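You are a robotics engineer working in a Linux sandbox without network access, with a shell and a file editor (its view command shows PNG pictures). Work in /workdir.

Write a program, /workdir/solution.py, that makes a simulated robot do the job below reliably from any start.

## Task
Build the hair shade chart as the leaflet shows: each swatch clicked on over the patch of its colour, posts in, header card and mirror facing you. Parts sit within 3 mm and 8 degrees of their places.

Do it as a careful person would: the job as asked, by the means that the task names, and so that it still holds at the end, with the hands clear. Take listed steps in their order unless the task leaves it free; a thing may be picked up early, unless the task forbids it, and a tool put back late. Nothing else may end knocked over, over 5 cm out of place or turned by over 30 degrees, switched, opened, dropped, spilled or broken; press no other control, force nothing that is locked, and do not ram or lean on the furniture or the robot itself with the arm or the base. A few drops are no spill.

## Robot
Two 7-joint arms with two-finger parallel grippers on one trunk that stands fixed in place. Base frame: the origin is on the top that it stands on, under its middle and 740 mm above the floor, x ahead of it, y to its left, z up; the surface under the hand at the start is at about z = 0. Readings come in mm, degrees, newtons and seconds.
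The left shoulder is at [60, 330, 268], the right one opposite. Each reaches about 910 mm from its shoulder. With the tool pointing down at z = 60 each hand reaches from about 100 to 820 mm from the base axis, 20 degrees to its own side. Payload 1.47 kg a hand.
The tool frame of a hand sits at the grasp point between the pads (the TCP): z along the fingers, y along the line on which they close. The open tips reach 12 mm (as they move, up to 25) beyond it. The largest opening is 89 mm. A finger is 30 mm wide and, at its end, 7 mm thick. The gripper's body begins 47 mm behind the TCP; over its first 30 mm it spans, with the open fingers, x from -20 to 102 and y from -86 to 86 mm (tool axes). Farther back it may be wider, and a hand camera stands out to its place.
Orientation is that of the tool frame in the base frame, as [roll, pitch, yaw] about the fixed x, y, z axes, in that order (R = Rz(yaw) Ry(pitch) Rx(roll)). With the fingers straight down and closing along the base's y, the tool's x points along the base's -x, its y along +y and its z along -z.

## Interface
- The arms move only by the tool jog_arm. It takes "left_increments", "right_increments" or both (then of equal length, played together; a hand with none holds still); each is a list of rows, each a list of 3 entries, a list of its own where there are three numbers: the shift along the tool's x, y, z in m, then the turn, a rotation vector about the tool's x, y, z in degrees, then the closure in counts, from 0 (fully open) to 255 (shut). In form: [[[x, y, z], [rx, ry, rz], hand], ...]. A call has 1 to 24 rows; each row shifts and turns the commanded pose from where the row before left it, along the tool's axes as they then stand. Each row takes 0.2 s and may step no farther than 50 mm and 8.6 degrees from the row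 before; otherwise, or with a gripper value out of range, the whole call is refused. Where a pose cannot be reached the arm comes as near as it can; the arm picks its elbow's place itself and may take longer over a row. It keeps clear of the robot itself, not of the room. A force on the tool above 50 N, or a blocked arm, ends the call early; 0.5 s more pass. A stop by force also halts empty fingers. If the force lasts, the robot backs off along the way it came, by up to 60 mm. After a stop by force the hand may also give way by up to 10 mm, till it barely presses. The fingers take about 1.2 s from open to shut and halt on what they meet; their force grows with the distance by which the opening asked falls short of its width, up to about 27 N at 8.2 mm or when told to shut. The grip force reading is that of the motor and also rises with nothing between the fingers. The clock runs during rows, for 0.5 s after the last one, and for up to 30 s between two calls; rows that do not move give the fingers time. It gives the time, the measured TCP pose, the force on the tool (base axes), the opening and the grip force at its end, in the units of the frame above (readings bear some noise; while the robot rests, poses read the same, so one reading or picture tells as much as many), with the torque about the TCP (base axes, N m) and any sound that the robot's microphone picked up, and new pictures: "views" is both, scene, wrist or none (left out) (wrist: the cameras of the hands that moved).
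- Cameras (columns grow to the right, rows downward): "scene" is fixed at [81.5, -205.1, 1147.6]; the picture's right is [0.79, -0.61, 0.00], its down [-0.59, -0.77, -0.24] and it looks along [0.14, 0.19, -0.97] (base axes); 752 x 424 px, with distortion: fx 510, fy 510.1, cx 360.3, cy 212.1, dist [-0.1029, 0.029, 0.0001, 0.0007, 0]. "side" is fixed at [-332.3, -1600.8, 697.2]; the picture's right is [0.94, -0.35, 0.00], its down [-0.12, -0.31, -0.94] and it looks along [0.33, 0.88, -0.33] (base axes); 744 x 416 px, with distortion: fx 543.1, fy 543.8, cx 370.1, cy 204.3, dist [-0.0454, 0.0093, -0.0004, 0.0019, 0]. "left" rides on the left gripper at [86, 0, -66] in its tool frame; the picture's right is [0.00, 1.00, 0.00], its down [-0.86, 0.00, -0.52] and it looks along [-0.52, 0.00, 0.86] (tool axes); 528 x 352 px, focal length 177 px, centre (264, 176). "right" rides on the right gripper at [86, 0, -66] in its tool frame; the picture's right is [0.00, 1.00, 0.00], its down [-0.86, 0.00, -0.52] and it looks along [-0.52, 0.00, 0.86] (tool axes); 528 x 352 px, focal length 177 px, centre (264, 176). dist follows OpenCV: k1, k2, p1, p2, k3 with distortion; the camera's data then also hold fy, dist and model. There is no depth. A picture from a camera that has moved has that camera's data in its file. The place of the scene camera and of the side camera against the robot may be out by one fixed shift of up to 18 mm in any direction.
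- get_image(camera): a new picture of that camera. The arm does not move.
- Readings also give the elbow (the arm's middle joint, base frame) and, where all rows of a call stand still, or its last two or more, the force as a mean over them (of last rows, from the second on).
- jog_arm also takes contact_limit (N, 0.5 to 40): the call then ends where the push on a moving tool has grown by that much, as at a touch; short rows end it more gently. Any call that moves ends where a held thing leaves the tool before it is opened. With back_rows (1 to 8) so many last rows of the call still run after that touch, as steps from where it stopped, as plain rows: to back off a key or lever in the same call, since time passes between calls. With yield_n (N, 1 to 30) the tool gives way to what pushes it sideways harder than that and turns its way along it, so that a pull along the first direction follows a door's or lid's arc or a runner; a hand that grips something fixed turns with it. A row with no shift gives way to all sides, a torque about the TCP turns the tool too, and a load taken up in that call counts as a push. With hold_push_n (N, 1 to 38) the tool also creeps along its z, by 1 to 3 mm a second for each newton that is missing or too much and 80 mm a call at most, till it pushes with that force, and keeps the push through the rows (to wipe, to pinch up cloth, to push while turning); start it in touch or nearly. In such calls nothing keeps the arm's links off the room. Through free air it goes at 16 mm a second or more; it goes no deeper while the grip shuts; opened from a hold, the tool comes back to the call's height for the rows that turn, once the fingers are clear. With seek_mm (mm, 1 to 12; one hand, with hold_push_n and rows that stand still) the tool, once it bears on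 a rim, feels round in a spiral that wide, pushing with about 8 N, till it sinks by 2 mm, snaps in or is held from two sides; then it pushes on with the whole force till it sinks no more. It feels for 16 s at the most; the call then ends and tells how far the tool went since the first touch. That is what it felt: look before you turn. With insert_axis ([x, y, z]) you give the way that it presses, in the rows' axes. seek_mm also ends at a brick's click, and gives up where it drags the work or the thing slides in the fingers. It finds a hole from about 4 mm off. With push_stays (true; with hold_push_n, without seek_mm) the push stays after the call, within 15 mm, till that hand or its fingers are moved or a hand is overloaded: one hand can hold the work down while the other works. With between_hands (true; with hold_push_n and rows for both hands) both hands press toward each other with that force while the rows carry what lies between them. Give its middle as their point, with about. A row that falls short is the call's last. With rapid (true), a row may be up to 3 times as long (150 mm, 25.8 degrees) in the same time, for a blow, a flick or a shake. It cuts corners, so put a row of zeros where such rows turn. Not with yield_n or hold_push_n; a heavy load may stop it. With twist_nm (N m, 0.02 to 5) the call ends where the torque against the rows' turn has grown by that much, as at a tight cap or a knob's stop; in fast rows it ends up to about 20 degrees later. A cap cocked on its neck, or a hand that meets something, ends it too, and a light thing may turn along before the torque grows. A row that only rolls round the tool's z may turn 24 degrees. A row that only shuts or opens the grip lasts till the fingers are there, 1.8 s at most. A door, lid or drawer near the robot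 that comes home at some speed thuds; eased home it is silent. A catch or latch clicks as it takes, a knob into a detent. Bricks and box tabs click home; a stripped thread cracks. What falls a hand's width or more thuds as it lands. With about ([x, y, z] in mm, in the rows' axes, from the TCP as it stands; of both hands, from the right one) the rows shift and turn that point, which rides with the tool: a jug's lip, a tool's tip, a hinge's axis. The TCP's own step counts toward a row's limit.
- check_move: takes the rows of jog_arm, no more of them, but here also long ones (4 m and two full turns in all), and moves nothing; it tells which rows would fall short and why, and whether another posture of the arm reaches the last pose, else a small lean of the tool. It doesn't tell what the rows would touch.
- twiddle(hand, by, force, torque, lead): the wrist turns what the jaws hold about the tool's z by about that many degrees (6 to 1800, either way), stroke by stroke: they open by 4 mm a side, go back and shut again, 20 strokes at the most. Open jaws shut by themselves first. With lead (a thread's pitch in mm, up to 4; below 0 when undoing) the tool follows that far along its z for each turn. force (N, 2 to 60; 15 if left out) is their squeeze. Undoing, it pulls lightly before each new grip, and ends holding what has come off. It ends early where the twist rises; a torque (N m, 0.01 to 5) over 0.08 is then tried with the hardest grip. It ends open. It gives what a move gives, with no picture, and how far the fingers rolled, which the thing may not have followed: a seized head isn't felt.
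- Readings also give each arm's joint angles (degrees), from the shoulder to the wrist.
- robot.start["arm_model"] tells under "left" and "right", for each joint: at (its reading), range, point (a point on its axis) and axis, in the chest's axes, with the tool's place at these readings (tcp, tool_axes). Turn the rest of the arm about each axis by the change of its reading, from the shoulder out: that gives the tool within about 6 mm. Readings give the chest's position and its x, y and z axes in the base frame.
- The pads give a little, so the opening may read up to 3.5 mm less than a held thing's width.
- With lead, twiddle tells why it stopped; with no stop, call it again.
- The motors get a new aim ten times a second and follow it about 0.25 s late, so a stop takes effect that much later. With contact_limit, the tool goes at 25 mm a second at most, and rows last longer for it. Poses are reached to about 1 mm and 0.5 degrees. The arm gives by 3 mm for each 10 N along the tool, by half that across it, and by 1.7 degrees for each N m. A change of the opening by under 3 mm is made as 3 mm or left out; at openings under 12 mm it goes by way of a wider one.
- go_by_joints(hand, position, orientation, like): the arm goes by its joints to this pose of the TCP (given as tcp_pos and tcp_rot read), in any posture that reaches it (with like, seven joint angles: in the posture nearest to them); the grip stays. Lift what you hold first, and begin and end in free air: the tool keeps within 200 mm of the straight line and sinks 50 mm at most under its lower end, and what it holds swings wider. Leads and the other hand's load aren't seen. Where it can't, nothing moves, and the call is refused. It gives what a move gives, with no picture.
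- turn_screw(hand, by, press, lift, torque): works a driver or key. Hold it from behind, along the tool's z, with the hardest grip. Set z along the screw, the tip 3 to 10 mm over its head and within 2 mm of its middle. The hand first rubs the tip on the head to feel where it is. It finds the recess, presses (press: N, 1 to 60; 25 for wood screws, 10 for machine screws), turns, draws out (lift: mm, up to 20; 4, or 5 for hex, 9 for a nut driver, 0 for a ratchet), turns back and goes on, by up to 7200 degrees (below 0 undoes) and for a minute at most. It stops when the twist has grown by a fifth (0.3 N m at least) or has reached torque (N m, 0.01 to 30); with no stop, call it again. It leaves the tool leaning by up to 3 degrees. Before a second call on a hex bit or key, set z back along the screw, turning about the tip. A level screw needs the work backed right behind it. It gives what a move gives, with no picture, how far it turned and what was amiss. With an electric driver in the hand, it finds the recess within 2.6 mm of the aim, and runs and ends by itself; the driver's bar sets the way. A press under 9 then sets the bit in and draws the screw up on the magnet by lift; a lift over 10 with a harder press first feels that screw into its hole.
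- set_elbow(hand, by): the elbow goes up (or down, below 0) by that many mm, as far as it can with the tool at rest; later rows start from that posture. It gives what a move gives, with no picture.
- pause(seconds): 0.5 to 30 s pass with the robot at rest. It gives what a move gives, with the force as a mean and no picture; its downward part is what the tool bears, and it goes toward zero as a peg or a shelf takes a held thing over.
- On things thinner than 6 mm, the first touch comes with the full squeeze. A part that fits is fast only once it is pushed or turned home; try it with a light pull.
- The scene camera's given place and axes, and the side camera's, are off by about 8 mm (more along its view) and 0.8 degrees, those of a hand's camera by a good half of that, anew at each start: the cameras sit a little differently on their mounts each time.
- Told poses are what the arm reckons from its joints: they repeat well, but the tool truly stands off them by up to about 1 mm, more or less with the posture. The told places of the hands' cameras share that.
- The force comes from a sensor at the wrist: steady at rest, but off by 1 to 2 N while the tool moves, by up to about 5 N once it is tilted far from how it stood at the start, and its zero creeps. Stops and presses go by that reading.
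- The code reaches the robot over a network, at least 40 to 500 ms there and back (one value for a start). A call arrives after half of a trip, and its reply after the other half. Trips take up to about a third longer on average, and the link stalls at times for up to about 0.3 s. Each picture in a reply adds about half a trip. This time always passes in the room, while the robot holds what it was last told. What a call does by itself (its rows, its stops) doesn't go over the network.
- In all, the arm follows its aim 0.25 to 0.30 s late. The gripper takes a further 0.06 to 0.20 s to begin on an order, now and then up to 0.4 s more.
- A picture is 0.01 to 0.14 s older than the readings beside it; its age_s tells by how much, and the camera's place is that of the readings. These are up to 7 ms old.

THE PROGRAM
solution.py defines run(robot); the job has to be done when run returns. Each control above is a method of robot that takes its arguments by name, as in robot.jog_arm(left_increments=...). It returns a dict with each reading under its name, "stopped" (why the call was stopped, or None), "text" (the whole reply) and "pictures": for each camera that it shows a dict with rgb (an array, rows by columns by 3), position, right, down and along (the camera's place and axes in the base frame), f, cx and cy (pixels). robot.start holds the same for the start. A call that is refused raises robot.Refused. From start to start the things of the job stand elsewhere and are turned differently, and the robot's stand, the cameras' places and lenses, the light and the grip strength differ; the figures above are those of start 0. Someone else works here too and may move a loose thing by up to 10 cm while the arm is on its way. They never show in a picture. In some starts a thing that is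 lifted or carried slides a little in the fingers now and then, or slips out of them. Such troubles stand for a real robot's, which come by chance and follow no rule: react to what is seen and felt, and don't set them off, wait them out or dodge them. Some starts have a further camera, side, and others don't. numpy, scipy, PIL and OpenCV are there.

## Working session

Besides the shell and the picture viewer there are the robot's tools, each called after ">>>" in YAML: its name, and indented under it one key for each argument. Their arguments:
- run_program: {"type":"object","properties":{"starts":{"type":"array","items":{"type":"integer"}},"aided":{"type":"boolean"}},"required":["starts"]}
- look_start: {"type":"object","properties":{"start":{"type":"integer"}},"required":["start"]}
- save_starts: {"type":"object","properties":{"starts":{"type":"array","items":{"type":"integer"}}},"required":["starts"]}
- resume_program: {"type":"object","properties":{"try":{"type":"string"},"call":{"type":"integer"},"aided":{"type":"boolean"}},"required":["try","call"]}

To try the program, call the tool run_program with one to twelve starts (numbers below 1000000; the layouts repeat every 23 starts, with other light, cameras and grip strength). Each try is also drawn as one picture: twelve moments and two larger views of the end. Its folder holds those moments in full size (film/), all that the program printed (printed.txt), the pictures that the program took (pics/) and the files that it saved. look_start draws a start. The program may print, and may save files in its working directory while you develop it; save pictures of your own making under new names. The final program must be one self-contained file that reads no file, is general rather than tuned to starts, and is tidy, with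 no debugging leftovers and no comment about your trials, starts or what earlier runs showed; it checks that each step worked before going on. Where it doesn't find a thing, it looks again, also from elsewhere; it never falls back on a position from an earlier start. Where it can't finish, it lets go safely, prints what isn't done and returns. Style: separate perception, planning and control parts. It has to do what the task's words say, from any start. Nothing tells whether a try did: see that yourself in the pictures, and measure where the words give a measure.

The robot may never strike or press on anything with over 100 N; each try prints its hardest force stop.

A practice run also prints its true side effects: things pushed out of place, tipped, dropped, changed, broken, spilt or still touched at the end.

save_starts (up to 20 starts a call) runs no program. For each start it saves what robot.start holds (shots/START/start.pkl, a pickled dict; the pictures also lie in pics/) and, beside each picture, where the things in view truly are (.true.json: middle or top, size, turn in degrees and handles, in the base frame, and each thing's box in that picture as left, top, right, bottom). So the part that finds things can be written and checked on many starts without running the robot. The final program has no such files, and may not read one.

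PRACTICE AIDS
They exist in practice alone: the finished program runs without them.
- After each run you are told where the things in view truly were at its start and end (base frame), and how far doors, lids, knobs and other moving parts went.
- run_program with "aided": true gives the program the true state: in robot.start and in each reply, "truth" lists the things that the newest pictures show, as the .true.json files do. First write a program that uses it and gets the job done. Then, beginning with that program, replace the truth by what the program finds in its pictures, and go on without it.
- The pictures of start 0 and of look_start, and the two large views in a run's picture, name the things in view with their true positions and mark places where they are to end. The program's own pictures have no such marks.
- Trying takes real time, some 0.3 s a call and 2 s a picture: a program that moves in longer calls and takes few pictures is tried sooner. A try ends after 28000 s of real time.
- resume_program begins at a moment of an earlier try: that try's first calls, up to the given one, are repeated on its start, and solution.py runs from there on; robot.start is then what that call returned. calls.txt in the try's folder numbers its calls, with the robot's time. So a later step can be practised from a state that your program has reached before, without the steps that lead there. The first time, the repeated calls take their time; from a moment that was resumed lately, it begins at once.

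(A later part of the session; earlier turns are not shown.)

```bash
cd /workdir && cat src/g_grips.py src/h_control.py
```

```text
# ---- gripping and carrying parts --------------------------------------------

class Grip:
    """A pinch on a part: at the origin of a frame, along its y, with the hand leaning about that line."""

    def __init__(self, frame, width, lean, cost, play=15):
        self.tool = frame @ turn(y=lean) @ DOWN @ shift(z=10 - finger_tip(width))
        self.width, self.cost = width, cost + (lean / 12) ** 2
        self.opening, self.release = (width + play, max(width + 8, 16)) if width else (0, 0)

    def hover(self, pose, rise=None):
        """The tool backed away from the part; by default until it is above all small things."""
        tool = pose @ self.tool
        tip = carry(tool, (0, 0, finger_tip(self.width)))
        way_out = unit([0, 0, 1] - tool[2, 1] * tool[:3, 1])  # upwards along the pads
        return shift(*way_out * (max(60, (122 - tip[2]) / way_out[2]) if rise is None else rise)) @ tool


def grips(frame, width, leans, cost=0.0, play=15):
    """Pinches with the camera on either side."""
    return [Grip(frame @ turn(z=yaw), width, lean, cost, play) for yaw in (0, 180) for lean in leans]


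def lowest_corner(lean):
    """Where the leaning fingers reach lowest, in the frame of their grip."""
    return carry(turn(y=lean), (15 * np.sign(lean), 0, -10))


def swatch_grips(leans, cost=0.0, play=15):
    """The head is held by its sides, with the fingertips just above its underside."""
    return [grip for lean in leans for grip in grips(shift(z=3 - lowest_corner(lean)[2]) @ turn(z=90), 26, [lean], cost, play)]


def hair_grips(cost):
    """The hair is held where it is fullest, with the fingertips just above the tab under it."""
    return [Grip(shift(0, -33, 4) @ turn(z=yaw) @ shift(*-lowest_corner(lean) * [0.8, 1, 1]), 20.5, lean, cost)
            for yaw in (90, -90) for lean in LEANS + (-22, -35)]


def post_grips(yaw, width, cost):
    """The column is held by the middle of the fingers or, where room is scarce, by their leading halves."""
    frame = shift(z=72) @ turn(z=yaw)
    return grips(frame, width, LEANS, cost) + [Grip(frame @ turn(z=side) @ shift(9 * np.sign(lean), 0, 8), width, lean, cost + 5, 10)
                                               for side in (0, 180) for lean in LEANS[1:]]


def touches(spot, cost):
    """The tips of the shut fingers on the origin of a frame."""
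    return [Grip(spot @ turn(z=yaw) @ shift(*-lowest_corner(lean)), 0, lean, cost)
            for lean in LEANS[:7] for yaw in range(0, 360, 45)]


LEANS = (0, 15, -15, 28, -28, 40, -40, 52)
GRIPS = {
    SWATCH: swatch_grips(LEANS) + swatch_grips(LEANS[:5], cost=8, play=8),
    POST: post_grips(0, 16, cost=0) + post_grips(90, 20, cost=1),
    MIRROR: grips(shift(*DISC[:3, 3]) @ turn(z=90), 58, LEANS) + grips(DISC @ shift(z=10), 8, LEANS, cost=6, play=24),
    CARD: [grip for along in (0, -40, 40) for grip in grips(shift(along, 0, 66), 5, LEANS[:5], abs(along) / 5, play=27)]}
PRESSES = touches(shift(z=18), 0)  # on a swatch's head
DRAGS = PRESSES + touches(shift(0, -32, 14), 14)  # on its head or on its hair
HAIR_GRIPS = hair_grips(cost=6)  # only to take a swatch out of a tight spot
FEET = [(x, y, 6, 9) for x, y in grid((-8, 8), (-8, 8))]
FILLINGS = {SWATCH: beads((0, 0, 9), (0, -50, 9), 15),
            POST: np.r_[beads((0, 0, 30), (0, 0, 96), 13), FEET],
            MIRROR: np.r_[[(*DISC[:3, 3], 30), (0, 0, 28, 12)], FEET],
            CARD: np.concatenate([beads((-102, 0, z), (102, 0, z), 8) for z in (6, 42, 79)])}
LIFTS = {SWATCH: 52, POST: 52, MIRROR: 52, CARD: 105}  # how high above its place a part is carried


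# Where a fallen part can be pinched: a frame with the fingers closing along y, the width, and spots (x, z) of the faces.
HEAD_SIDE, HEAD_TOP = [grid(np.linspace(-12, 12, 9), np.linspace(-high, high, 9)) for high in (8, 12)]
COLUMN = grid((-6, 0, 6), np.linspace(-10, 10, 5))
PINCHES = {SWATCH: ((shift(z=9) @ turn(z=90), 26, HEAD_SIDE), (shift(z=9), 26, HEAD_SIDE), (shift(z=9) @ turn(x=90), 18, HEAD_TOP)),
           POST: [(shift(z=z) @ turn(z=yaw), width, COLUMN) for z in (76, 36) for yaw, width in ((0, 16), (90, 20))],
           MIRROR: ((DISC @ turn(z=90), 58, grid(np.linspace(-3, 3, 5), (-3, 0, 3))),)}
# The tilts at which a fallen part is let go, the best first.  A swatch that lies on its side or upside down is first
# stood on its head's end.  The last of these tilts leave it to settle by itself.
RIGHTINGS = {SWATCH: ([np.eye(4), turn(x=-35)], [turn(x=-98), turn(x=-90) @ turn(z=10), turn(x=-90) @ turn(z=-10)]),
             POST: ([np.eye(4)],), MIRROR: ([np.eye(4)],)}


def load_of(solid, held):
    """Spheres in the tool frame that fill a part which sits in the hand with a pose."""
    return np.c_[carry(held, FILLINGS[solid][:, :3]), FILLINGS[solid][:, 3]]


@dataclass
class Reach:
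    """How a hand comes down on a part and lifts it."""
    cost: float
    postures: np.ndarray  # from hovering (first) by the grip to the lifted part (last)


@dataclass
class Transfer:
    cost: float
    arm: Arm
    grip: Grip
    goal: np.ndarray
    pick: Reach
    place: Reach


class Errand:
    """Plans how a part gets to its goal: directly, or by way of a stop where it is gripped anew."""

    EASY = 18.0  # a transfer that costs no more is taken as it is

    def __init__(self, planner, part, failed=()):
        self.planner, self.world, self.part, self.failed = planner, planner.world, part, list(failed)
        self.reaches = {}
        self.parkings = {arm: planner.parkings(planner.other(arm)) for arm in planner.arms}

    def reach(self, arm, grip, pose, opening):
        key = arm, grip, pose.tobytes(), opening
        if key not in self.reaches:
            self.reaches[key] = self.find_reach(arm, grip, pose, opening)
        return self.reaches[key]

    def find_reach(self, arm, grip, pose, opening):
        part, board = self.part, self.world.board
        top, bottom = grip.hover(pose), grip.hover(pose, 0)
        tools = np.array([shift(*share * (top - bottom)[:3, 3]) @ bottom for share in (1, 0.7, 0.45, 0.2, 0)]
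                         + [shift(z=share * LIFTS[part.solid]) @ bottom for share in (0.5, 1)])
        corners = carry(pose, part.solid.corners)
        touched = [part, board] if corners[:, 2].min() > SOCKET_FLOOR - 2 else [part]
        holders = touched + [thing for thing in self.world.things if thing.gap(corners).min() < 4]
        load, best = load_of(part.solid, inverse(grip.tool)) if grip.width else None, None
        for elbow in ELBOWS:
            if best and best.cost <= abs(elbow) / 12:
                break
            postures, good = arm.solve(tools, arm.seeds(tools, elbow))
            if good.all() and np.ptp(postures, axis=0).max() < 60:
                clear = min(self.planner.clearance(arm, postures[:5], opening, None, touched, alone=True).min(),
                            self.planner.clearance(arm, postures[5:], grip.width, load, holders, alone=True).min() + 5,
                            self.planner.room(arm, postures[::2], self.parkings[arm]).min(1).max() - 30)
                cost = abs(elbow) / 12 + 2 * max(0, 9 - clear) + 0.5 * max(0, 25 - arm.slack(postures).min())
                if clear > 1 and (not best or cost < best.cost):
                    best = Reach(cost, postures)
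        return best

    def direct(self, start, goals, choices, limit=np.inf):
        """The cheapest transfer from a pose to one of some goals; None if there is none within a cost."""
        options = [(grip.cost + 6 * self.failed.count((arm, grip)) + np.linalg.norm(start[:3, 3] - arm.foot) / 400, arm, grip)
                   for arm in self.planner.arms for grip in choices]
        best = None
        for cost, arm, grip in sorted(options, key=lambda option: option[0]):
            pick = cost < limit and self.reach(arm, grip, start, grip.opening)
            for goal in goals if pick and cost + pick.cost < limit else ():
                place = self.reach(arm, grip, goal, grip.release)
                total = cost + pick.cost + place.cost if place else np.inf
                if total < limit:
                    best, limit = Transfer(total, arm, grip, goal, pick, place), total
        return best

    def room_around(self, places, level=0):
        """The free distance around places on the table or on the board, the part itself aside."""
        points, trunk = np.c_[places[:, :2], np.full(len(places), level + 9)], self.planner.trunk
        return np.minimum(self.world.room(points, level, self.part), (cdist(points, trunk[:, :3]) - trunk[:, 3]).min(1))

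    def free_stops(self, tilt=np.eye(4)):
        """Poses of the part with room all round, those near it and near the board first."""
        places = grid(*[np.arange(low, high, 30) for low, high in zip(self.world.outline.min(0), self.world.outline.max(0))])
        room = np.minimum(self.room_around(places), cdist(places, [arm.foot[:2] for arm in self.planner.arms]).min(1) - 150)
        away = cdist(places, [self.part.pose[:2, 3], self.world.board.pose[:2, 3]]).sum(1)
        spots = []
        for index in np.argsort(away - 8 * np.minimum(room, 90)):
            if room[index] > 55 and all(np.linalg.norm(places[index] - spot) > 90 for spot in spots):
                spots.append(places[index])
        return [flat(*spot, heading(self.part.pose) + yaw) @ resting(self.part.solid, tilt)
                for spot in spots[:8] for yaw in (0, 45, -45, 90, -90, 135, -135, 180)]

    def drag_stops(self):
        """Poses to which the part can be dragged in a straight line, the roomiest first."""
        part, stops = self.part, []
        level = BOARD_TOP if part.corners[:, 2].min() > 12 else 0
        outline, middle = carry(part.pose, part.solid.samples[::5, :3])[:, :2], carry(part.pose, part.solid.middle)[:2]
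        room = self.room_around(outline, level).min()
        for step in np.concatenate([circle(length, 16) for length in (15, 30, 55, 80)]):
            rooms = [self.room_around(outline + share * step, level).min() for share in np.linspace(0.2, 1, 5)]
            borne = not level or self.world.board.gap(np.r_[middle + step, BOARD_TOP / 2]) < -8
            if borne and min(rooms) > min(room - (3 if part.fallen else 0.5), 8):
                luck = self.planner.chance.exponential(6 * len(self.failed[1:]))
                stops.append((np.linalg.norm(step) / 5 - rooms[-1] + luck, shift(*step) @ part.pose))
        return [stop for _, stop in sorted(stops, key=itemgetter(0))]

    def detour(self, best, stops, choices, goals=None):
        """A much cheaper transfer than the best so far, to a stop from where the part is easy to take to its goals, or just to take."""
        limit = best.cost - 5 if best else np.inf
        for stop in stops:
            if limit < self.EASY:
                break
            first = self.direct(self.part.pose, [stop], choices, limit)
            if first and self.direct(stop, goals or [stop], GRIPS[self.part.solid], self.EASY - 4):
                best, limit = first, first.cost - 5
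        return best

    def best_pinch(self, start, end, frame, width, face, lean, play):
        """The grip with a lean that covers most of a face, with the hand clear at the start and at the end; else None."""
        options = [Grip(frame @ turn(y=lean) @ shift(aside, 0, back) @ turn(y=-lean), width, lean, (15 - play) / 2, play)
                   for aside, back in grid((0, -6, 6, -12, 12), np.arange(-2, 25, 1.5))]
        tools = np.array([grip.tool for grip in options])
        on_pads = (face - tools[:, None, :3, 3]) @ tools[:, :3, :3] - [0, 0, finger_tip(width) - 16]
        covered = (np.abs(on_pads[..., ::2]) < (14, 15)).all(2).mean(1)
        hand = np.r_[hand_spheres(width + 2), hand_spheres(width + play)]
        for index in np.argsort(-covered, kind='stable')[:np.count_nonzero(covered > 0.06)]:
            centres = carry(tools[index], hand[:, :3])
            free = np.minimum(carry(start, centres)[:, 2], carry(end, centres)[:, 2]) - hand[:, 3] - np.where(hand[:, 3] < 6, 2, 5)
            if free.min() > 0 and (self.part.solid.gap(centres) > hand[:, 3] - 0.5).all() and (
                    self.world.gap(carry(start, centres), [self.part]) > hand[:, 3] + np.where(hand[:, 3] < 6, 2, 5)).all():
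                options[index].cost += 20 * (1 - covered[index]) + 2 / covered[index] - 2
                return options[index]
        return None

    def turning_grips(self, start, tilt):
        """Grips that can take the part from a pose and set it on the table with a tilt."""
        end, found = resting(self.part.solid, tilt), []
        for frame, width, spots in PINCHES[self.part.solid]:
            face = carry(frame, np.insert(spots, 1, 0, axis=1))
            if abs((start @ frame)[2, 1]) < 0.6 and abs((end @ frame)[2, 1]) < 0.01:
                for pinch in (frame, frame @ turn(z=180)):
                    first, last = (np.degrees(np.arctan2(*(pose @ pinch)[2, [0, 2]])) for pose in (start, end))
                    for lean, play in grid((0, -15, 15, -25, 25, -33, 33, -45, 45, -56, 56), (15, 8)):
                        last_lean = (first + lean - last + 180) % 360 - 180
                        grip = abs(last_lean) < 86 and self.best_pinch(start, end, pinch @ turn(y=first), width, face, lean, play)
                        if grip:
                            grip.cost += (last_lean / 16) ** 2 + self.planner.chance.exponential(3 * len(self.failed[1:]))
                            found.append(grip)
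        return sorted(found, key=lambda grip: grip.cost)[:12]

    def righting(self, start):
        """A transfer that leaves a fallen part on the table, upright or nearer to it; None if there is none."""
        for tilts in RIGHTINGS[self.part.solid]:
            best = None
            for tilt in tilts:
                best = self.direct(start, self.free_stops(tilt), self.turning_grips(start, tilt), best.cost if best else np.inf) or best
            if best:
                return best
        return None

    def can_take(self, pose, tilt):
        return self.direct(pose, [pose], self.turning_grips(pose, tilt)) is not None

    def shifting(self, tilt):
        """A transfer that takes a fallen part as it lies to where it can be righted; None if there is none."""
        choices = self.turning_grips(self.part.pose, tilt)
        for stop in self.free_stops(tilt):
            first = self.direct(self.part.pose, [stop], choices)
            if first and self.righting(stop):
                return first
        return None

    def freeing(self, tilt):
        """A drag that takes a fallen part to where the fingers fit round it; None if there is none."""
        start, solid = self.part.pose, self.part.solid
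        above = shift(z=100) @ shift(*(start @ PINCHES[solid][0][0])[:3, 3])
        depth = solid.entry((inverse(start) @ above)[:3, 3], -start[2, :3])
        choices = touches(inverse(start) @ above @ shift(z=-depth), 0)
        for stop in self.drag_stops():
            first = self.direct(start, [stop], choices)
            if first and self.can_take(stop, tilt):
                return first
        return None

    def recovery(self):
        """The next transfer of a fallen part; None if there is none."""
        start = self.part.pose
        tilt = max(LYING[self.part.solid], key=lambda tilt: tilt[2, :3] @ start[2, :3])
        return self.righting(start) or (self.shifting if self.can_take(start, tilt) else self.freeing)(tilt)

    def plan(self, goals):
        """The next transfer of the part; None if it cannot be brought to any of the goals."""
        solid = self.part.solid
        if self.part.fitted:
            return self.direct(self.part.pose, [self.part.pose], PRESSES)
        if solid is not CARD and self.part.fallen:
            return self.recovery()
        best = self.direct(self.part.pose, goals, GRIPS[solid])
        if solid is not CARD:
            best = self.detour(best, self.free_stops(), GRIPS[solid], goals)
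        if solid is SWATCH:
            best = self.detour(best, self.free_stops(), HAIR_GRIPS, goals)
            best = self.detour(best, self.drag_stops(), DRAGS)
        return best


# =============================================================================
# Control
# =============================================================================


class Trouble(Exception):
    """A step did not work out; what it was after may be tried again."""


class Hand:
    """Moves one arm and reads its sensors."""

    WIDTHS, COUNTS = (0, 4.8, 15.6, 26.4, 36.4, 54.4, 71.6, OPEN), (255, 240, 210, 180, 150, 100, 50, 0)

    def __init__(self, rig, arm):
        self.rig, self.arm, self.side = rig, arm, arm.side
        self.closure = 0
        self.camera_error = np.eye(4)
        self.aim = self.pose  # the pose that the arm was last told

    def reading(self, name):
        return np.array(self.rig.reply[f'{self.side}_{name}'], float)

    @property
    def pose(self):
        pose = shift(*self.reading('tcp_pos'))
        pose[:3, :3] = Rotation.from_euler('xyz', self.reading('tcp_rot'), degrees=True).as_matrix()
        return pose

    def go_by_joints(self, posture):
        """Go straight by the joints; tells whether the robot took the call."""
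        goal = self.arm.tool(posture[None])[0]
        angles = Rotation.from_matrix(goal[:3, :3]).as_euler('xyz', degrees=True)
        try:
            stopped = self.rig.call('go_by_joints', hand=self.side, position=goal[:3, 3].tolist(),
                                    orientation=angles.tolist(), like=posture.tolist())['stopped']
        except self.rig.robot.Refused:
            return False
        self.aim = self.pose if stopped else goal
        if stopped:
            raise Trouble(f'the {self.side} arm was stopped on its way')
        return True

    def go(self, posture):
        """Go to a posture.  Where the robot refuses, go part of the way, and the rest by rows; turn back if they fall short."""
        for share in (0.5, 0.5, None):
            if self.go_by_joints(posture):
                return
            if share:
                self.go_by_joints(self.arm.posture + share * (posture - self.arm.posture))
        start = self.aim
        steps = int(np.abs(posture - self.arm.posture).sum() / 3) + 2
        if not self.follow(self.arm.tool(np.linspace(self.arm.posture, posture, steps)[1:])):
            self.feel(start)
            raise Trouble(f'the {self.side} arm cannot get to where it should')

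    def jog(self, steps, **options):
        """Play rows of jog_arm, each given as a shift and a rotation vector."""
        rows = [[(step[:3] / 1000).tolist(), step[3:].tolist(), self.closure] for step in steps]
        return self.rig.call('jog_arm', **{f'{self.side}_increments': rows}, **options)

    def follow(self, poses, **options):
        """Go through poses that lie close together; tells whether the hand got to the last without being stopped."""
        steps = [untwist(inverse(before) @ after) for before, after in zip([self.aim, *poses], poses)]
        arrived = all(not self.jog(steps[first:first + 24], **options)['stopped'] for first in range(0, len(steps), 24))
        arrived = arrived and not any('out of reach' in key for key in self.rig.reply) and apart(self.pose, poses[-1])[0] < 5
        self.aim = poses[-1] if arrived else self.pose
        return arrived

    def feel(self, goal, stride=30.0, **options):
        """Go straight towards a pose; tells whether the hand got there."""
        step = untwist(inverse(self.aim) @ goal)
        count = int(max(np.linalg.norm(step[:3]) / stride, np.linalg.norm(step[3:]) / 6)) + 1
        return self.follow([self.aim @ twist(step * (done + 1) / count) for done in range(count)], **options)

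    def move(self, goal, stride=30.0, **options):
        if not self.feel(goal, stride, **options):
            raise Trouble(f'the {self.side} hand was stopped')

    def push(self, force, steps, **options):
        """Play rows while pushing straight down, then aim at where the hand has come to; gives the last upward force."""
        reply = self.jog(steps, hold_push_n=force, insert_axis=(-self.aim[2, :3]).tolist(), **options)
        reached, self.aim = self.reading('force')[2], self.pose
        if not reply['stopped']:
            self.go_by_joints(self.arm.posture)
        return reached

    def press(self, force, **options):
        return self.push(force, np.zeros((8, 6)), **options)

    def set_opening(self, width):
        closure = int(np.interp(width, self.WIDTHS, self.COUNTS))
        if closure != self.closure:
            self.closure = closure
            self.jog(np.zeros((1, 6)))

    def picture(self):
        shot = self.rig.robot.get_image(camera=self.side)['pictures'][self.side]
        return self.rig.picture(shot, self)


class Rig:
    """The robot: both hands, and the planner that keeps them clear."""

    def __init__(self, robot, world):
        self.robot, self.reply = robot, robot.start
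        self.sounds = ''  # what has been heard since this was last cleared
        arms = [Arm(side, robot.start) for side in ('left', 'right')]
        self.hands = {arm: Hand(self, arm) for arm in arms}
        self.planner = Planner(world, arms)
        self.take(robot.start)

    def take(self, reply):
        self.reply, self.sounds = reply, self.sounds + str(reply.get('heard', ''))
        for arm, hand in self.hands.items():
            arm.posture, arm.opening = hand.reading('joint angles'), float(hand.reading('gripper_width'))
        return reply

    def call(self, name, **arguments):
        return self.take(getattr(self.robot, name)(**arguments))

    def picture(self, shot, hand=None):
        """Make a picture from a shot of a hand's camera, or of a fixed one."""
        spheres = [arm.spheres_now(0, 6 if other is hand else 7) for arm, other in self.hands.items()]
        pieces = [carry(other.pose, corners) for arm, other in self.hands.items() for corners in hand_pieces(arm.opening)]
        return Picture(shot, hand and hand.side, np.concatenate([MAST, *spheres]), pieces,
                       hand.camera_error if hand else np.eye(4))

    def travel(self, arm, posture):
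        """Bring an arm to a posture by a clear way; tells whether there was one."""
        route = self.planner.route(arm, posture)
        for stop in route or ():
            self.hands[arm].go(stop)
        return route is not None

    def park(self, idle, postures):
        """Take an arm out of the way of the other one's postures."""
        for parking in self.planner.best_parkings(idle, postures)[:4]:
            if self.planner.travel(parking, idle.posture) < 8 or self.travel(idle, parking):
                return

    def bring(self, arm, *postures, room=60):
        """Bring an arm to the first of some postures, with room around all of them."""
        idle = self.planner.other(arm)
        rooms = self.planner.room(arm, [arm.posture], [idle.posture]).min(), room + 5
        if any(self.planner.room(arm, way, [idle.posture]).min() < needed
               for way, needed in ((postures, room), (way_through([arm.posture, postures[0]]), min(rooms) - 5))):
            if rooms[0] < 90:
                self.park(arm, [idle.posture])
            self.park(idle, postures)
        if not self.travel(arm, postures[0]):
            self.park(arm, [idle.posture])
            self.park(idle, postures)
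            if not self.travel(arm, postures[0]):
                raise Trouble(f'there is no clear way for the {arm.side} arm')
```

```bash
cd /workdir && cat src/i_lookout.py
```

```text
class Lookout:
    """Moves the hands' cameras about and keeps the world up to date."""

    def __init__(self, rig, world):
        self.rig, self.planner, self.world = rig, rig.planner, world
        self.missing = []  # parts that were sought in vain

    def visit(self, view):
        """A picture from a viewpoint; None if it cannot be reached."""
        hand = self.rig.hands[view.arm]
        try:
            hand.set_opening(OPEN)
            self.rig.bring(view.arm, view.posture, room=120)
        except Trouble:
            return None
        return hand.picture()

    def scan(self, spots=None):
        """Pictures from on high until each spot, by default of the whole table, has been seen from two places."""
        if spots is None:
            spots = grid(np.arange(-150, 900, 35), np.arange(-850, 851, 35), [0])
            spots = spots[cdist(spots, [arm.foot for arm in self.planner.arms]).min(1) < 780]

        def near(eye):
            return np.linalg.norm(spots[:, :2] - eye[:2], axis=1) < 430

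        def gain(view):
            seen = sum((shown * (1 + (np.linalg.norm(eye - view.camera[:3, 3]) < 140)) for eye, shown in covered), 0)
            return (sights[view] * wanted * np.maximum(2 - seen, 0)).sum() - self.planner.travel(view.posture, view.arm.posture) / 20

        sights = {view: self.planner.in_sight(view, spots) & near(view.camera[:3, 3]) for view in self.planner.high_viewpoints()}
        pictures, covered = [], []
        while sights and len(pictures) < 14:
            wanted = self.world.inside(spots) > 10
            view = max(sights, key=gain)
            if gain(view) < 15:
                break
            del sights[view]
            picture = self.visit(view)
            if picture:
                self.world.widen(picture)
                pictures.append(picture)
                covered.append((picture.eye, picture.shows(picture.project(spots)) & near(picture.eye)))
        return pictures

    def look_at(self, points, count, arms=None, distances=(230, 300), slants=(15, 35)):
        """Pictures of some points from directions that differ as much as they can."""
        def merit(view):
            novelty = min([apart(view.camera, picture.pose)[1] for picture in pictures] + [120])
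            return novelty - self.planner.travel(view.posture, view.arm.posture) / 4 - view.camera[2, 3] / 10

        views, pictures = self.planner.viewpoints_on(points, arms or self.planner.arms, distances, slants), []
        for _ in range(count + 3):
            if views and len(pictures) < count:
                view = max(views, key=merit)
                views.remove(view)
                pictures += filter(None, [self.visit(view)])
        return pictures

    def calibrate(self, pictures):
        """Find how each camera sits on its hand, and correct the pictures and the board's pose."""
        board, steps = self.world.board, []
        for hand in self.rig.hands.values():
            own = [picture for picture in pictures if picture.side == hand.side]
            error, pose, met = calibrate(board.pose, own)
            if met > 0.7:
                hand.camera_error = error
                steps.append(untwist(inverse(board.pose) @ pose))
                for picture in own:
                    picture.mount(error)
        if steps:
            board.pose = board.pose @ twist(np.mean(steps, 0))

    def find_furniture(self, pictures):
        """Start the world anew with the board, the leaflet, and the rack with the card."""
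        world = self.world
        pose = find_board(world, pictures)
        if pose is None:
            raise Trouble('the board was not found')
        world.board = Thing('board', BOARD, pose)
        world.things = [world.board]
        self.calibrate(pictures)
        for name, solid, heights in (('leaflet', LEAFLET, (20, 100)), ('rack', RACK, (8,))):
            pose = find_large(world, pictures, solid, heights)
            if pose is None:
                raise Trouble(f'the {name} was not found')
            world.things.append(Thing(name, solid, pose))
        pose = find_card(pose @ CARD_SLOT, pictures)
        if pose is None:
            raise Trouble('the header card was not found')
        world.things.append(Thing('header card', CARD, pose))

    def survey(self):
        """Find everything on the table; gives the pictures that were taken."""
        world, start = self.world, self.rig.robot.start['pictures']
        pictures = [self.rig.picture(start[hand.side], hand) for hand in self.rig.hands.values()]
        for picture in pictures + [self.rig.picture(start['scene'])]:
            world.widen(picture)
        for hand in self.rig.hands.values():
            hand.move(shift(z=max(0, world.TALLEST + 40 - hand.pose[2, 3])) @ hand.pose)
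        for attempts_left in (2, 1, 0):
            pictures += self.scan()
            try:
                self.find_furniture(pictures)
            except Trouble:
                if attempts_left:
                    continue
                raise
            parts = find_parts(world, pictures)
            if len(parts) == sum(PART_COUNTS.values()):
                break
        world.things += parts
        world.things += find_clutter(world, pictures)
        world.floor = 0
        spots = carry(world.board.pose, [(*patch, BOARD_TOP) for patch in PATCHES + POST_SOCKETS])
        for arm in self.planner.arms:
            pictures += self.look_at(spots, 3, [arm])
        self.calibrate(pictures)
        for part in parts:
            part.pose = refine(part.solid, part.pose, pictures, reaches=FINE, others=world.besides(part))[0]
            part.colour = colour_of(part.solid, part.pose, pictures)
        return pictures

    def look_around(self, place, reach, distances):
        """Three pictures of the table around a place."""
        pictures = self.look_at(place * [1, 1, 0] + grid((-reach, 0, reach), (-reach, 0, reach), [10]), 3, distances=distances)
        for picture in pictures:
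            register(self.world, picture)
        return pictures

    def locate(self, part, lost):
        """Seek a part around its last place, then everywhere; gives its pose, or None, and the pictures.

        A faint find counts if both searches make it.  Other parts whose places turn
        out to be empty are added to the lost ones.
        """
        world, guess, faint = self.world, replace(part), []
        for around in (carry(part.pose, part.solid.middle), None):
            pictures = self.scan() if around is None else self.look_around(around, 90, (280, 350))
            for closer in (False, True):
                lost += world.missed_in(pictures)
                world.things = world.besides(*lost)
                guess.pose, met = find_stray(world, pictures, guess, around)
                if met > (0.68 if closer else 0.8) and (closer or not guess.fallen):
                    return guess.pose, pictures
                if not closer:
                    around = carry(guess.pose, part.solid.middle)
                    pictures = self.look_around(around, 40, (190, 240)) + pictures[:3]
            faint += [guess.pose] * bool(met > 0.5)
        return guess.pose if len(faint) == 2 and alike(*faint, 4, 8) else None, pictures

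    def locate_card(self):
        """Seek the card in its rack and between the posts; gives its pose, or None, and the pictures."""
        rack = next(thing for thing in self.world.things if thing.solid is RACK)
        for slot in (rack.pose @ CARD_SLOT, self.world.board.pose @ CARD_SEAT):
            pictures = self.look_at(carry(slot, CARD.corners), 3, distances=(300, 380), slants=(35, 50))
            pose = find_card(slot, pictures)
            if pose is not None:
                break
        return pose, pictures

    def search(self, lost):
        """Find loose parts again; those that are not found are dropped from the world."""
        world, lost = self.world, list(lost)
        world.things, world.floor = world.besides(*lost), POST_HEIGHT + 25
        while lost:
            part = lost[0]
            pose, pictures = self.locate_card() if part.solid is CARD else self.locate(part, lost)
            if pose is not None and part.solid is SWATCH and pose[2, 2] > 0.8:
                colour = colour_of(SWATCH, pose, pictures)
                part = min((other for other in lost + self.missing if other.solid is SWATCH),
                           key=lambda other: np.linalg.norm((other.colour - colour) * [0.3, 1, 1]))
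            lost, self.missing = ([other for other in parts if other is not part] for parts in (lost, self.missing))
            part.pose, part.fitted = part.pose if pose is None else pose, False
            (self.missing if pose is None else world.things).append(part)
        world.floor = 0

    def confirm(self, part, picture):
        """Check in a close picture that a part and its neighbours are still where they were, else find them."""
        world, pose = self.world, part.pose
        lost = world.missed_in([picture])
        if part.solid is CARD:
            pose = refine(CARD, pose, [picture], (2, 1, 0, 2, 0, 0.5), FINE, pose, world.besides(part))[0]
        elif picture.shows(picture.project(part.corners)).mean() > 0.6:
            turns = (0, 90) if part.solid is POST and not part.fallen else (0,)
            others = world.before(part, [picture]) if part.fallen else world.besides(part)
            pose, met = best_turn(part.solid, pose, [picture], turns, others=others)
            lost += [part] * bool(met < (0.4 if part.fallen else 0.55) and part not in lost)
        if lost:
            self.search(lost)
            return False
        part.pose, planned = pose, part.pose
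        return alike(pose, planned, 6, 8)

    def inspect(self, parts):
        """Look at fitted parts from several sides, and find again those that do not sit in their places."""
        pictures = self.look_at(np.concatenate([part.corners for part in parts]), 3, distances=(300, 380))
        for picture in pictures:
            register(self.world, picture)
        self.search([part for part in parts if not sits(self.world, part, pictures)])
```

```bash
cd /workdir && cat src/j_job.py; cat dev/tail_log.py
```

```text
class Fitter:
    """Picks parts up and fits them to the board."""

    TOUCH = 5.0  # the force in N that counts as meeting something

    def __init__(self, rig, world, lookout):
        self.rig, self.planner, self.world, self.lookout = rig, rig.planner, world, lookout
        self.hand = self.part = self.grip = None  # the hand at work, if any, and what it is after
        self.held = None  # the part's pose in the tool frame

    # ---- handling

    def approach(self, part, transfer):
        """Bring the fingers down to a part; tells whether it was where the plan has it."""
        hand, grip = self.rig.hands[transfer.arm], transfer.grip
        hand.set_opening(grip.opening)
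        self.rig.bring(hand.arm, *transfer.pick.postures[::2], room=100)
        if not part.fitted and not self.lookout.confirm(part, hand.picture()):
            return False
        self.hand, self.part, self.grip, self.held, self.rig.sounds = hand, part, grip, inverse(grip.tool), ''
        hand.move(grip.hover(part.pose))
        goal = grip.hover(part.pose, 0 if grip.width else 4)
        if not hand.feel(goal, contact_limit=self.TOUCH) and not (part.fallen and alike(hand.pose, goal, 4, 5)):
            raise Trouble(f'the fingers met something on their way to the {part.name}')
        return True

    def lift(self):
        hand, part = self.hand, self.part
        hand.set_opening(0)
        if abs(hand.arm.opening - self.grip.width) > 2.5:
            raise Trouble(f'the fingers did not close on the {part.name}')
        self.world.things.remove(part)
        hand.arm.load = load_of(part.solid, self.held)
        self.bring_part(shift(z=LIFTS[part.solid]) @ hand.aim @ self.held, stride=15)

    def holds(self):
        return self.hand.arm.load is not None and abs(self.hand.arm.opening - self.grip.width) < 2.5

    def listen(self):
        self.part.clicked = self.rig.sounds.rfind('snap') > self.rig.sounds.rfind('pop')

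    def check_hold(self):
        self.part.pose = self.hand.pose @ self.held
        self.listen()
        if not self.holds():
            raise Trouble(f'the {self.part.name} slipped out')

    def bring_part(self, pose, **options):
        """Move the held part straight to a pose; tells whether it got there untouched."""
        arrived = self.hand.feel(pose @ inverse(self.held), **options)
        self.check_hold()
        return arrived

    def set_down(self):
        """Lower the held part until it rests on something."""
        pose = self.hand.aim @ self.held
        self.bring_part(shift(z=-2 - carry(pose, self.part.solid.corners)[:, 2].min()) @ pose, contact_limit=3)

    def let_go(self):
        """Open the fingers and back away from the part."""
        hand, part, grip = self.hand, self.part, self.grip
        hand.set_opening(max(grip.release, hand.arm.opening))
        if part not in self.world.things:
            self.world.things.append(part)
        hand.arm.load = self.hand = None
        hand.feel(shift(*(grip.hover(part.pose) - grip.hover(part.pose, 0))[:3, 3]) @ hand.aim)
        self.listen()

    def give_up(self, transfer):
        """After a trouble, put back what the hand holds and get it clear."""
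        if self.hand:
            self.part.pose = self.hand.pose @ self.held
            with suppress(Trouble):
                self.check_hold()
                self.bring_part(shift(z=max(0, transfer.goal[2, 3] + LIFTS[self.part.solid] - self.part.pose[2, 3])) @ self.part.pose)
                self.rig.bring(transfer.arm, *transfer.pick.postures[::-2])
            with suppress(Trouble):
                self.check_hold()
                self.set_down()
            self.let_go()

    def drag(self, goal):
        """Press on the part with the fingertips and draw it along."""
        hand, part, start = self.hand, self.part, self.part.pose
        hand.feel(shift(z=-9) @ hand.aim, stride=2, contact_limit=3)
        hand.push(5, np.tile(np.r_[(goal - start)[:3, 3] @ hand.aim[:3, :3], 0, 0, 0] / 20, (20, 1)))
        part.pose = hand.pose @ self.held
        self.let_go()
        self.lookout.search([part])
        if alike(part.pose, start, 5, 5):
            raise Trouble(f'the {part.name} did not follow the fingers')

    # ---- sighting

    def post_watcher(self):
        """Bring the free hand to where its camera sees the held part from the side; None if it cannot get there."""
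        busy, part = self.hand.arm, self.part
        arm, closing = self.planner.other(busy), self.hand.pose[:3, 1]
        spots = carry(part.pose, part.solid.corners * [1, 1, 0.5])
        views = self.planner.viewpoints_on(spots, [arm], (200, 270, 340), (45, 60))

        def merit(view):
            sight = view.camera[:3, 3] - part.pose[:3, 3]
            return abs(unit(sight) @ closing) - np.linalg.norm(sight) / 800

        self.rig.hands[arm].set_opening(OPEN)
        for view in sorted(views, key=merit, reverse=True):
            room = self.planner.room(busy, [busy.posture], [view.posture]).min()
            if room > 45 and self.rig.travel(arm, view.posture):
                return self.rig.hands[arm]
        return None

    def sight(self, watcher=None):
        """Measure how the held part stands to the board; tells whether it showed well."""
        part, pictures = self.part, [hand.picture() for hand in (self.hand, watcher) if hand]
        tool = [register(self.world, picture, part) for picture in pictures][0] @ self.hand.pose
        pose, met = fit_in_hand(part.solid, tool @ inverse(self.grip.tool), tool, pictures)
        if met > 0.5:
            part.pose, self.held = pose, inverse(self.hand.pose) @ pose
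        return met > 0.6

    def allow_for_slide(self, goal):
        """Go above the goal in a posture that suits the way the part has come to sit in the fingers."""
        arm, self.grip = self.hand.arm, copy(self.grip)
        self.grip.tool, arm.load = inverse(self.held), load_of(self.part.solid, self.held)
        place = Errand(self.planner, self.part).reach(arm, self.grip, goal, self.grip.release)
        if place is None:
            raise Trouble(f'the {self.part.name} has slid too far in the fingers')
        self.rig.bring(arm, *place.postures[::-2])
        self.check_hold()

    # ---- fitting

    def insert(self, goal, attempt):
        """Sight the part above its goal and make attempts, the later ones a little to the side.

        A swatch is first sighted by its own hand's camera alone.
        """
        if self.part.solid is SWATCH and self.sight() and attempt(goal):
            return
        watcher = None
        for aside in ((0, 0), (0, 0), *circle(1.5, 4)):
            self.bring_part(shift(z=LIFTS[self.part.solid]) @ goal)
            watcher = watcher or self.post_watcher()
            self.sight(watcher)
            if not alike(self.held, inverse(self.grip.tool), 20, 8):
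                self.allow_for_slide(goal)
                watcher = self.post_watcher()
                self.sight(watcher)
            if attempt(goal @ shift(*aside)):
                return
        raise Trouble(f'the {self.part.name} did not go into its place')

    def click_on(self, goal):
        """Lower a swatch onto its peg, feeling for it if need be, and press it home; tells whether it went on."""
        def height():
            self.check_hold()
            return self.part.pose[2, 3] - goal[2, 3]

        self.bring_part(shift(z=PEG_HEIGHT + 2) @ goal, contact_limit=self.TOUCH)
        self.bring_part(shift(z=-1) @ goal, stride=2, contact_limit=self.TOUCH)
        if height() > PEG_HEIGHT / 2:
            self.hand.press(24, seek_mm=4)
        if height() < PEG_HEIGHT / 2 and not self.part.clicked:
            self.hand.press(24)
        return height() < 1.5 or self.part.clicked

    def press_home(self):
        """Press with the shut fingers on a swatch that sits on its peg but was not heard to click."""
        pressed = abs(self.hand.press(30)) > 22
        self.let_go()
        self.part.clicked = pressed

    def plug_in(self, goal):
        """Lower the foot of a post or of the mirror into its socket; tells whether it went in."""
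        self.bring_part(shift(z=BOARD_TOP - SOCKET_FLOOR + 6) @ goal, contact_limit=self.TOUCH)
        self.bring_part(shift(z=-2) @ goal, stride=3, contact_limit=8)
        return self.part.pose[2, 3] < goal[2, 3] + 4

    def lead_in(self, mouth, watcher):
        """Lead the card into the tops of the grooves, one corner after the other; tells whether it went freely."""
        def tipped(along, height, angle):
            return mouth @ shift(along - 108, 0, height) @ turn(y=-angle) @ shift(108)

        for height in (10, 5):
            self.bring_part(tipped(2.5, height, 4), stride=10)
            self.sight(watcher)
        unloaded = self.hand.reading('wrist_torque')
        for step in ((2.5, -4, 4), (2.5, -9, 4), (-3, -9, 4), (-3, -9, 1.2), (-3, -9, 0), (0, -12, 0), (0, -18, 0)):
            self.bring_part(tipped(*step), stride=4, contact_limit=3)
            if np.linalg.norm(self.hand.reading('wrist_torque') - unloaded) > 0.17:
                self.bring_part(shift(z=mouth[2, 3] + 20 - self.part.pose[2, 3]) @ self.part.pose, stride=10)
                return False
        return True

    def slide_in(self, goal):
        """Bring the card down between the posts."""
        watcher = self.post_watcher()
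        if not watcher:
            raise Trouble('no camera can be brought to face the header card')
        if not any(self.lead_in(goal @ shift(z=POST_HEIGHT - GROOVE_FLOOR), watcher) for _ in range(4)):
            raise Trouble('the header card did not go into the grooves')
        self.bring_part(shift(z=3) @ goal, stride=4, contact_limit=8)
        self.bring_part(shift(z=-1) @ goal, stride=2, contact_limit=2)

    def deliver(self, transfer, final):
        """Carry the held part to the goal of a transfer, leave it there and see how it stands."""
        part, upright = self.part, not self.part.fallen
        self.lift()
        self.rig.bring(transfer.arm, *transfer.place.postures[::-2])
        self.check_hold()
        if not final:
            self.set_down()
        elif part.solid is CARD:
            self.slide_in(transfer.goal)
        else:
            self.insert(transfer.goal, self.click_on if part.solid is SWATCH else self.plug_in)
        part.pose = transfer.goal
        self.let_go()
        if final and part.solid is not CARD:
            picture = self.rig.hands[transfer.arm].picture()
            register(self.world, picture)
            if not sits(self.world, part, [picture]):
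                raise Trouble(f'the {part.name} does not sit in its place')
        elif not final and not upright:
            self.lookout.search([part])

    def carry_out(self, part, transfer, goals):
        if not self.approach(part, transfer):
            return
        if part.fitted:
            self.press_home()
        elif transfer.grip.width:
            self.deliver(transfer, any(transfer.goal is goal for goal in goals))
        else:
            self.drag(transfer.goal)

    def fit(self, part, goals):
        """Bring a part to one of its goal poses, trying again after each trouble."""
        failed = []
        self.lookout.search([part] if part not in self.world.things else [])
        for _ in range(16):
            if part not in self.world.things:
                raise Trouble(f'the {part.name} is lost')
            for goal in goals:
                if alike(part.pose, goal, *((8, 15) if part.clicked else (3, 6))):
                    part.pose, part.fitted = goal, True
            if part.fitted and (part.clicked or part.solid is not SWATCH):
                return
            transfer = Errand(self.planner, part, failed).plan(goals)
            if transfer is None:
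                raise Trouble(f'no hand can bring the {part.name} to its place')
            try:
                self.carry_out(part, transfer, goals)
            except Trouble:
                failed.append((transfer.arm, transfer.grip))
                self.give_up(transfer)
                self.lookout.search([part])
        raise Trouble(f'the {part.name} could not be fitted')


# =============================================================================
# The job
# =============================================================================


def list_steps(world, pictures):
    """Each part with the poses in which it may end, in the leaflet's order."""
    board = world.board.pose
    swatches, posts, cards, mirrors = ([thing for thing in world.things if thing.solid is solid]
                                       for solid in (SWATCH, POST, CARD, MIRROR))
    patches = np.array([colour_at(carry(board, PATCH_SPOTS + [*patch, 0]), pictures) for patch in PATCHES])
    pegs = pair_colours(np.array([swatch.colour for swatch in swatches]), patches)
    steps = []
    for peg, swatch in sorted(zip(pegs, swatches), key=lambda pair: pair[0]):
        swatch.name = f'swatch for patch {peg + 1}'
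        steps.append((swatch, [board @ shift(*PEGS[peg], BOARD_TOP)]))
    posts.sort(key=lambda post: carry(inverse(board), post.pose[:3, 3])[0])
    steps += [(post, [board @ shift(*socket, SOCKET_FLOOR) @ turn(z=yaw) for yaw in (0, 180)])
              for post, socket in zip(posts, POST_SOCKETS)]
    steps += [(card, [board @ CARD_SEAT]) for card in cards]
    return steps + [(mirror, [board @ shift(*MIRROR_SOCKET, SOCKET_FLOOR)]) for mirror in mirrors]


def build(fitter, steps):
    """Fit the parts that are not yet in their places, going on past those that fail."""
    for part, goals in steps:
        posts_in = sum(other.fitted for other, _ in steps if other.solid is POST) == len(POST_SOCKETS)
        if not part.fitted and (posts_in or part.solid is not CARD):
            try:
                fitter.fit(part, goals)
            except Trouble as trouble:
                print(f'Trouble: {trouble}.')


def run(robot):
    world = World()
    rig = Rig(robot, world)
    lookout = Lookout(rig, world)
    fitter = Fitter(rig, world, lookout)
    try:
        steps = list_steps(world, lookout.survey())
        for _ in range(2):
            build(fitter, steps)
            lookout.inspect([part for part, _ in steps if part.fitted])
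            if all(part.fitted for part, _ in steps):
                break
    except Trouble as trouble:
        print(f'Not done: {trouble}.')
        return
    left = [part.name for part, _ in steps if not part.fitted]
    print(f'Not fitted: {", ".join(left)}.' if left else 'The chart is built.')


# ---------------------------------------------------------------- development log (not part of the final program)
import pickle, re, time, traceback
np.set_printoptions(suppress=True, precision=1, linewidth=220)
_LOG = open('log.txt', 'w'); _PICS = []; _N = [0]
def _note(*a): print(*a, file=_LOG, flush=True)
def _p(T): return f'{T[:3, 3]} h{heading(T):.1f} t{np.degrees(np.arccos(min(1, abs(T[2, 2])))):.1f}'
def _wrap(owner, name, after=None, before=None):
    f = getattr(owner, name) if not isinstance(owner, dict) else owner[name]
    def g(*a, **k):
        if before: before(*a, **k)
        r = f(*a, **k)
        if after: after(r, *a, **k)
        return r
    if isinstance(owner, dict): owner[name] = g
    else: setattr(owner, name, g)
def _call(r, rig, name, **k):
    _N[0] += 1
    s = k.get('hand') or ('left' if 'left_increments' in k else 'right')
    extra = {a: v for a, v in r.items() if not re.match('truth|left joints|right joints|left_|right_|chest|clock|pictures|text|stopped|head', a)}
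    opt = {a: v for a, v in k.items() if a in ('contact_limit', 'hold_push_n', 'seek_mm')}
    _note(f"  #{_N[0]} {r['clock']:.0f}s {name[:2]} {s[0]}", np.array(r[s + '_tcp_pos']), 'F', np.array(r[s + '_force']), 'T', np.array(r[s + '_wrist_torque']).round(2).tolist(), 'w', r[s + '_gripper_width'], opt or '',
          (np.array(r[s + '_joint angles']) - k['like']).round() if 'like' in k and np.abs(np.array(r[s + '_joint angles']) - k['like']).max() > 8 else '', re.sub(r'stopped in (row \d+) \(\w+ hand\)', r'\1', r['stopped'] or '')[:70], str(extra).replace('tool went since the first touch', '')[:150] if extra else '')
_wrap(Rig, 'call', _call)
_rc = Rig.call
def _rc2(rig, name, **k):
    try: return _rc(rig, name, **k)
    except rig.robot.Refused as e:
        arm = [a for a in rig.hands if a.side == k.get('hand')]
        _note('REFUSED', e, np.array(k.get('position')), *[(a.posture, np.array(k['like']), rig.planner.clearance(a, np.linspace(a.posture, k['like'], 7), a.opening)) for a in arm]); raise
Rig.call = _rc2
def _pic(r, hand):
    _N[0] += 1; _note(f'  #{_N[0]} picture {len(_PICS) - 1} {hand.side}', r.eye)
_wrap(Hand, 'picture', _pic)
_wrap(Picture, '__init__', None, lambda self, *a: _PICS.append(a))
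_wrap(Trouble, '__init__', None, lambda self, *a: _note('TROUBLE', *a))
_G = globals()
_wrap(_G, 'calibrate', lambda r, *a: _note('calib', untwist(r[0]).round(2).tolist(), _p(r[1]), round(r[2], 2)))
_wrap(_G, 'register', lambda r, w, *a: _note('   board offset', untwist(inverse(w.board.pose) @ r @ w.board.pose)))
_wrap(_G, 'fit_in_hand', lambda r, solid, pose, tool, pics: (_DEPTH.__setitem__(0, 0), _note('   in hand', len(pics), untwist(inverse(tool @ shift(z=15)) @ r[0] @ inverse(pose) @ tool @ shift(z=15)), round(r[1], 2), _true(solid, r[0]))), lambda *a: _DEPTH.__setitem__(0, 1))
_TRUTH = []
def _true(solid, pose):
    c = carry(pose, {SWATCH: (0, -24.5, 9), POST: (0, 0, 52), MIRROR: (0, 5.5, 47), CARD: (0, 0, 42.5)}[solid])
    key = {SWATCH: 'swatch', POST: 'post', MIRROR: 'mirror', CARD: 'card'}[solid]
    near = sorted([t for t in _TRUTH if key in t['name']], key=lambda t: np.linalg.norm(c - t['centre']))[:1]
    return ''.join(f"TRUE-EST {np.array(t['centre']) - c} {(t['yaw'] - heading(pose) + 90) % 180 - 90:.1f}" for t in near)
_wrap(_G, 'find_parts', lambda r, *a: _note('parts', [(t.name, _p(t.pose)) for t in r]))
_wrap(_G, 'find_clutter', lambda r, *a: _note('clutter', [(t.solid.low[:2], t.solid.high[:2]) for t in r]))
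_DEPTH = [0]
def _ref(r, solid, pose, pictures, *a, **k):
    if len(pictures) <= 3 and solid is not BOARD and not _DEPTH[0]: _note('     fit', untwist(inverse(pose) @ r[0]), round(r[1], 2))
_wrap(_G, 'refine', _ref)
_wrap(_G, 'find_parts', lambda *a: _DEPTH.__setitem__(0, 0), lambda *a: _DEPTH.__setitem__(0, 1))
_wrap(_G, 'find_stray', lambda r, w, pics, part, around: (_DEPTH.__setitem__(0, 0), _note('STRAY', part.name, _p(r[0]), r[0][2, :3].round(2).tolist(), round(r[1], 2), _true(part.solid, r[0]))), lambda *a: _DEPTH.__setitem__(0, 1))
_wrap(_G, 'find_card', lambda r, *a: (_DEPTH.__setitem__(0, 0), _note('CARD', r is not None and _p(r))), lambda *a: _DEPTH.__setitem__(0, 1))
_WORLDS = []
def _plan(r, e, goals):
    if r is None or e.part.fallen:
        names = {SWATCH: 'SWATCH', POST: 'POST', MIRROR: 'MIRROR', CARD: 'CARD', BOARD: 'BOARD', RACK: 'RACK', LEAFLET: 'LEAFLET'}
        pack = lambda t: (t.name, names.get(t.solid) or t.solid.corners, t.pose, t.colour, t.fitted)
        _WORLDS.append(dict(lost=pack(e.part), things=[pack(t) for t in e.world.besides(e.part)], outline=e.world.outline, goals=goals, planned=r is not None))
        pickle.dump(_WORLDS, open('worlds.pkl', 'wb'))
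    _note('PLAN', e.part.name, _p(e.part.pose), *(['NONE'] if r is None else [r.arm.side, 'grip', r.grip.width, 'lean', *[int(np.degrees(np.arccos(-(p @ r.grip.tool)[2, 2].clip(-1, 1)))) for p in (e.part.pose, r.goal)], 'TAIL' if r.grip in HAIR_GRIPS else '' if r.grip.width else 'DRAG', f'cost {r.cost:.1f} = g{r.grip.cost:.1f} p{r.pick.cost:.1f} q{r.place.cost:.1f} ->', _p(r.goal)]))
_wrap(Errand, 'plan', _plan)
_wrap(Lookout, 'search', None, lambda self, lost: _note('SEARCH', [t.name for t in lost]))
_wrap(_G, 'sits', lambda r, w, part, pics: _note('SITS' if len(pics) == 1 else 'INSPECT', part.name, r))
_run = run
def run(robot):
    gi = robot.get_image
    def get_image(**k):
        r = gi(**k); t = r.get('truth') or []
        _TRUTH[:] = t['things'] if isinstance(t, dict) else t
        return r
    robot.get_image = get_image
    t = time.process_time()
    try:
        _run(robot)
    except Exception:
        _note(traceback.format_exc()); print(traceback.format_exc()[-300:])
    finally:
        _note('cpu', time.process_time() - t)
        pickle.dump(_PICS, open('pictures.pkl', 'wb'))
```

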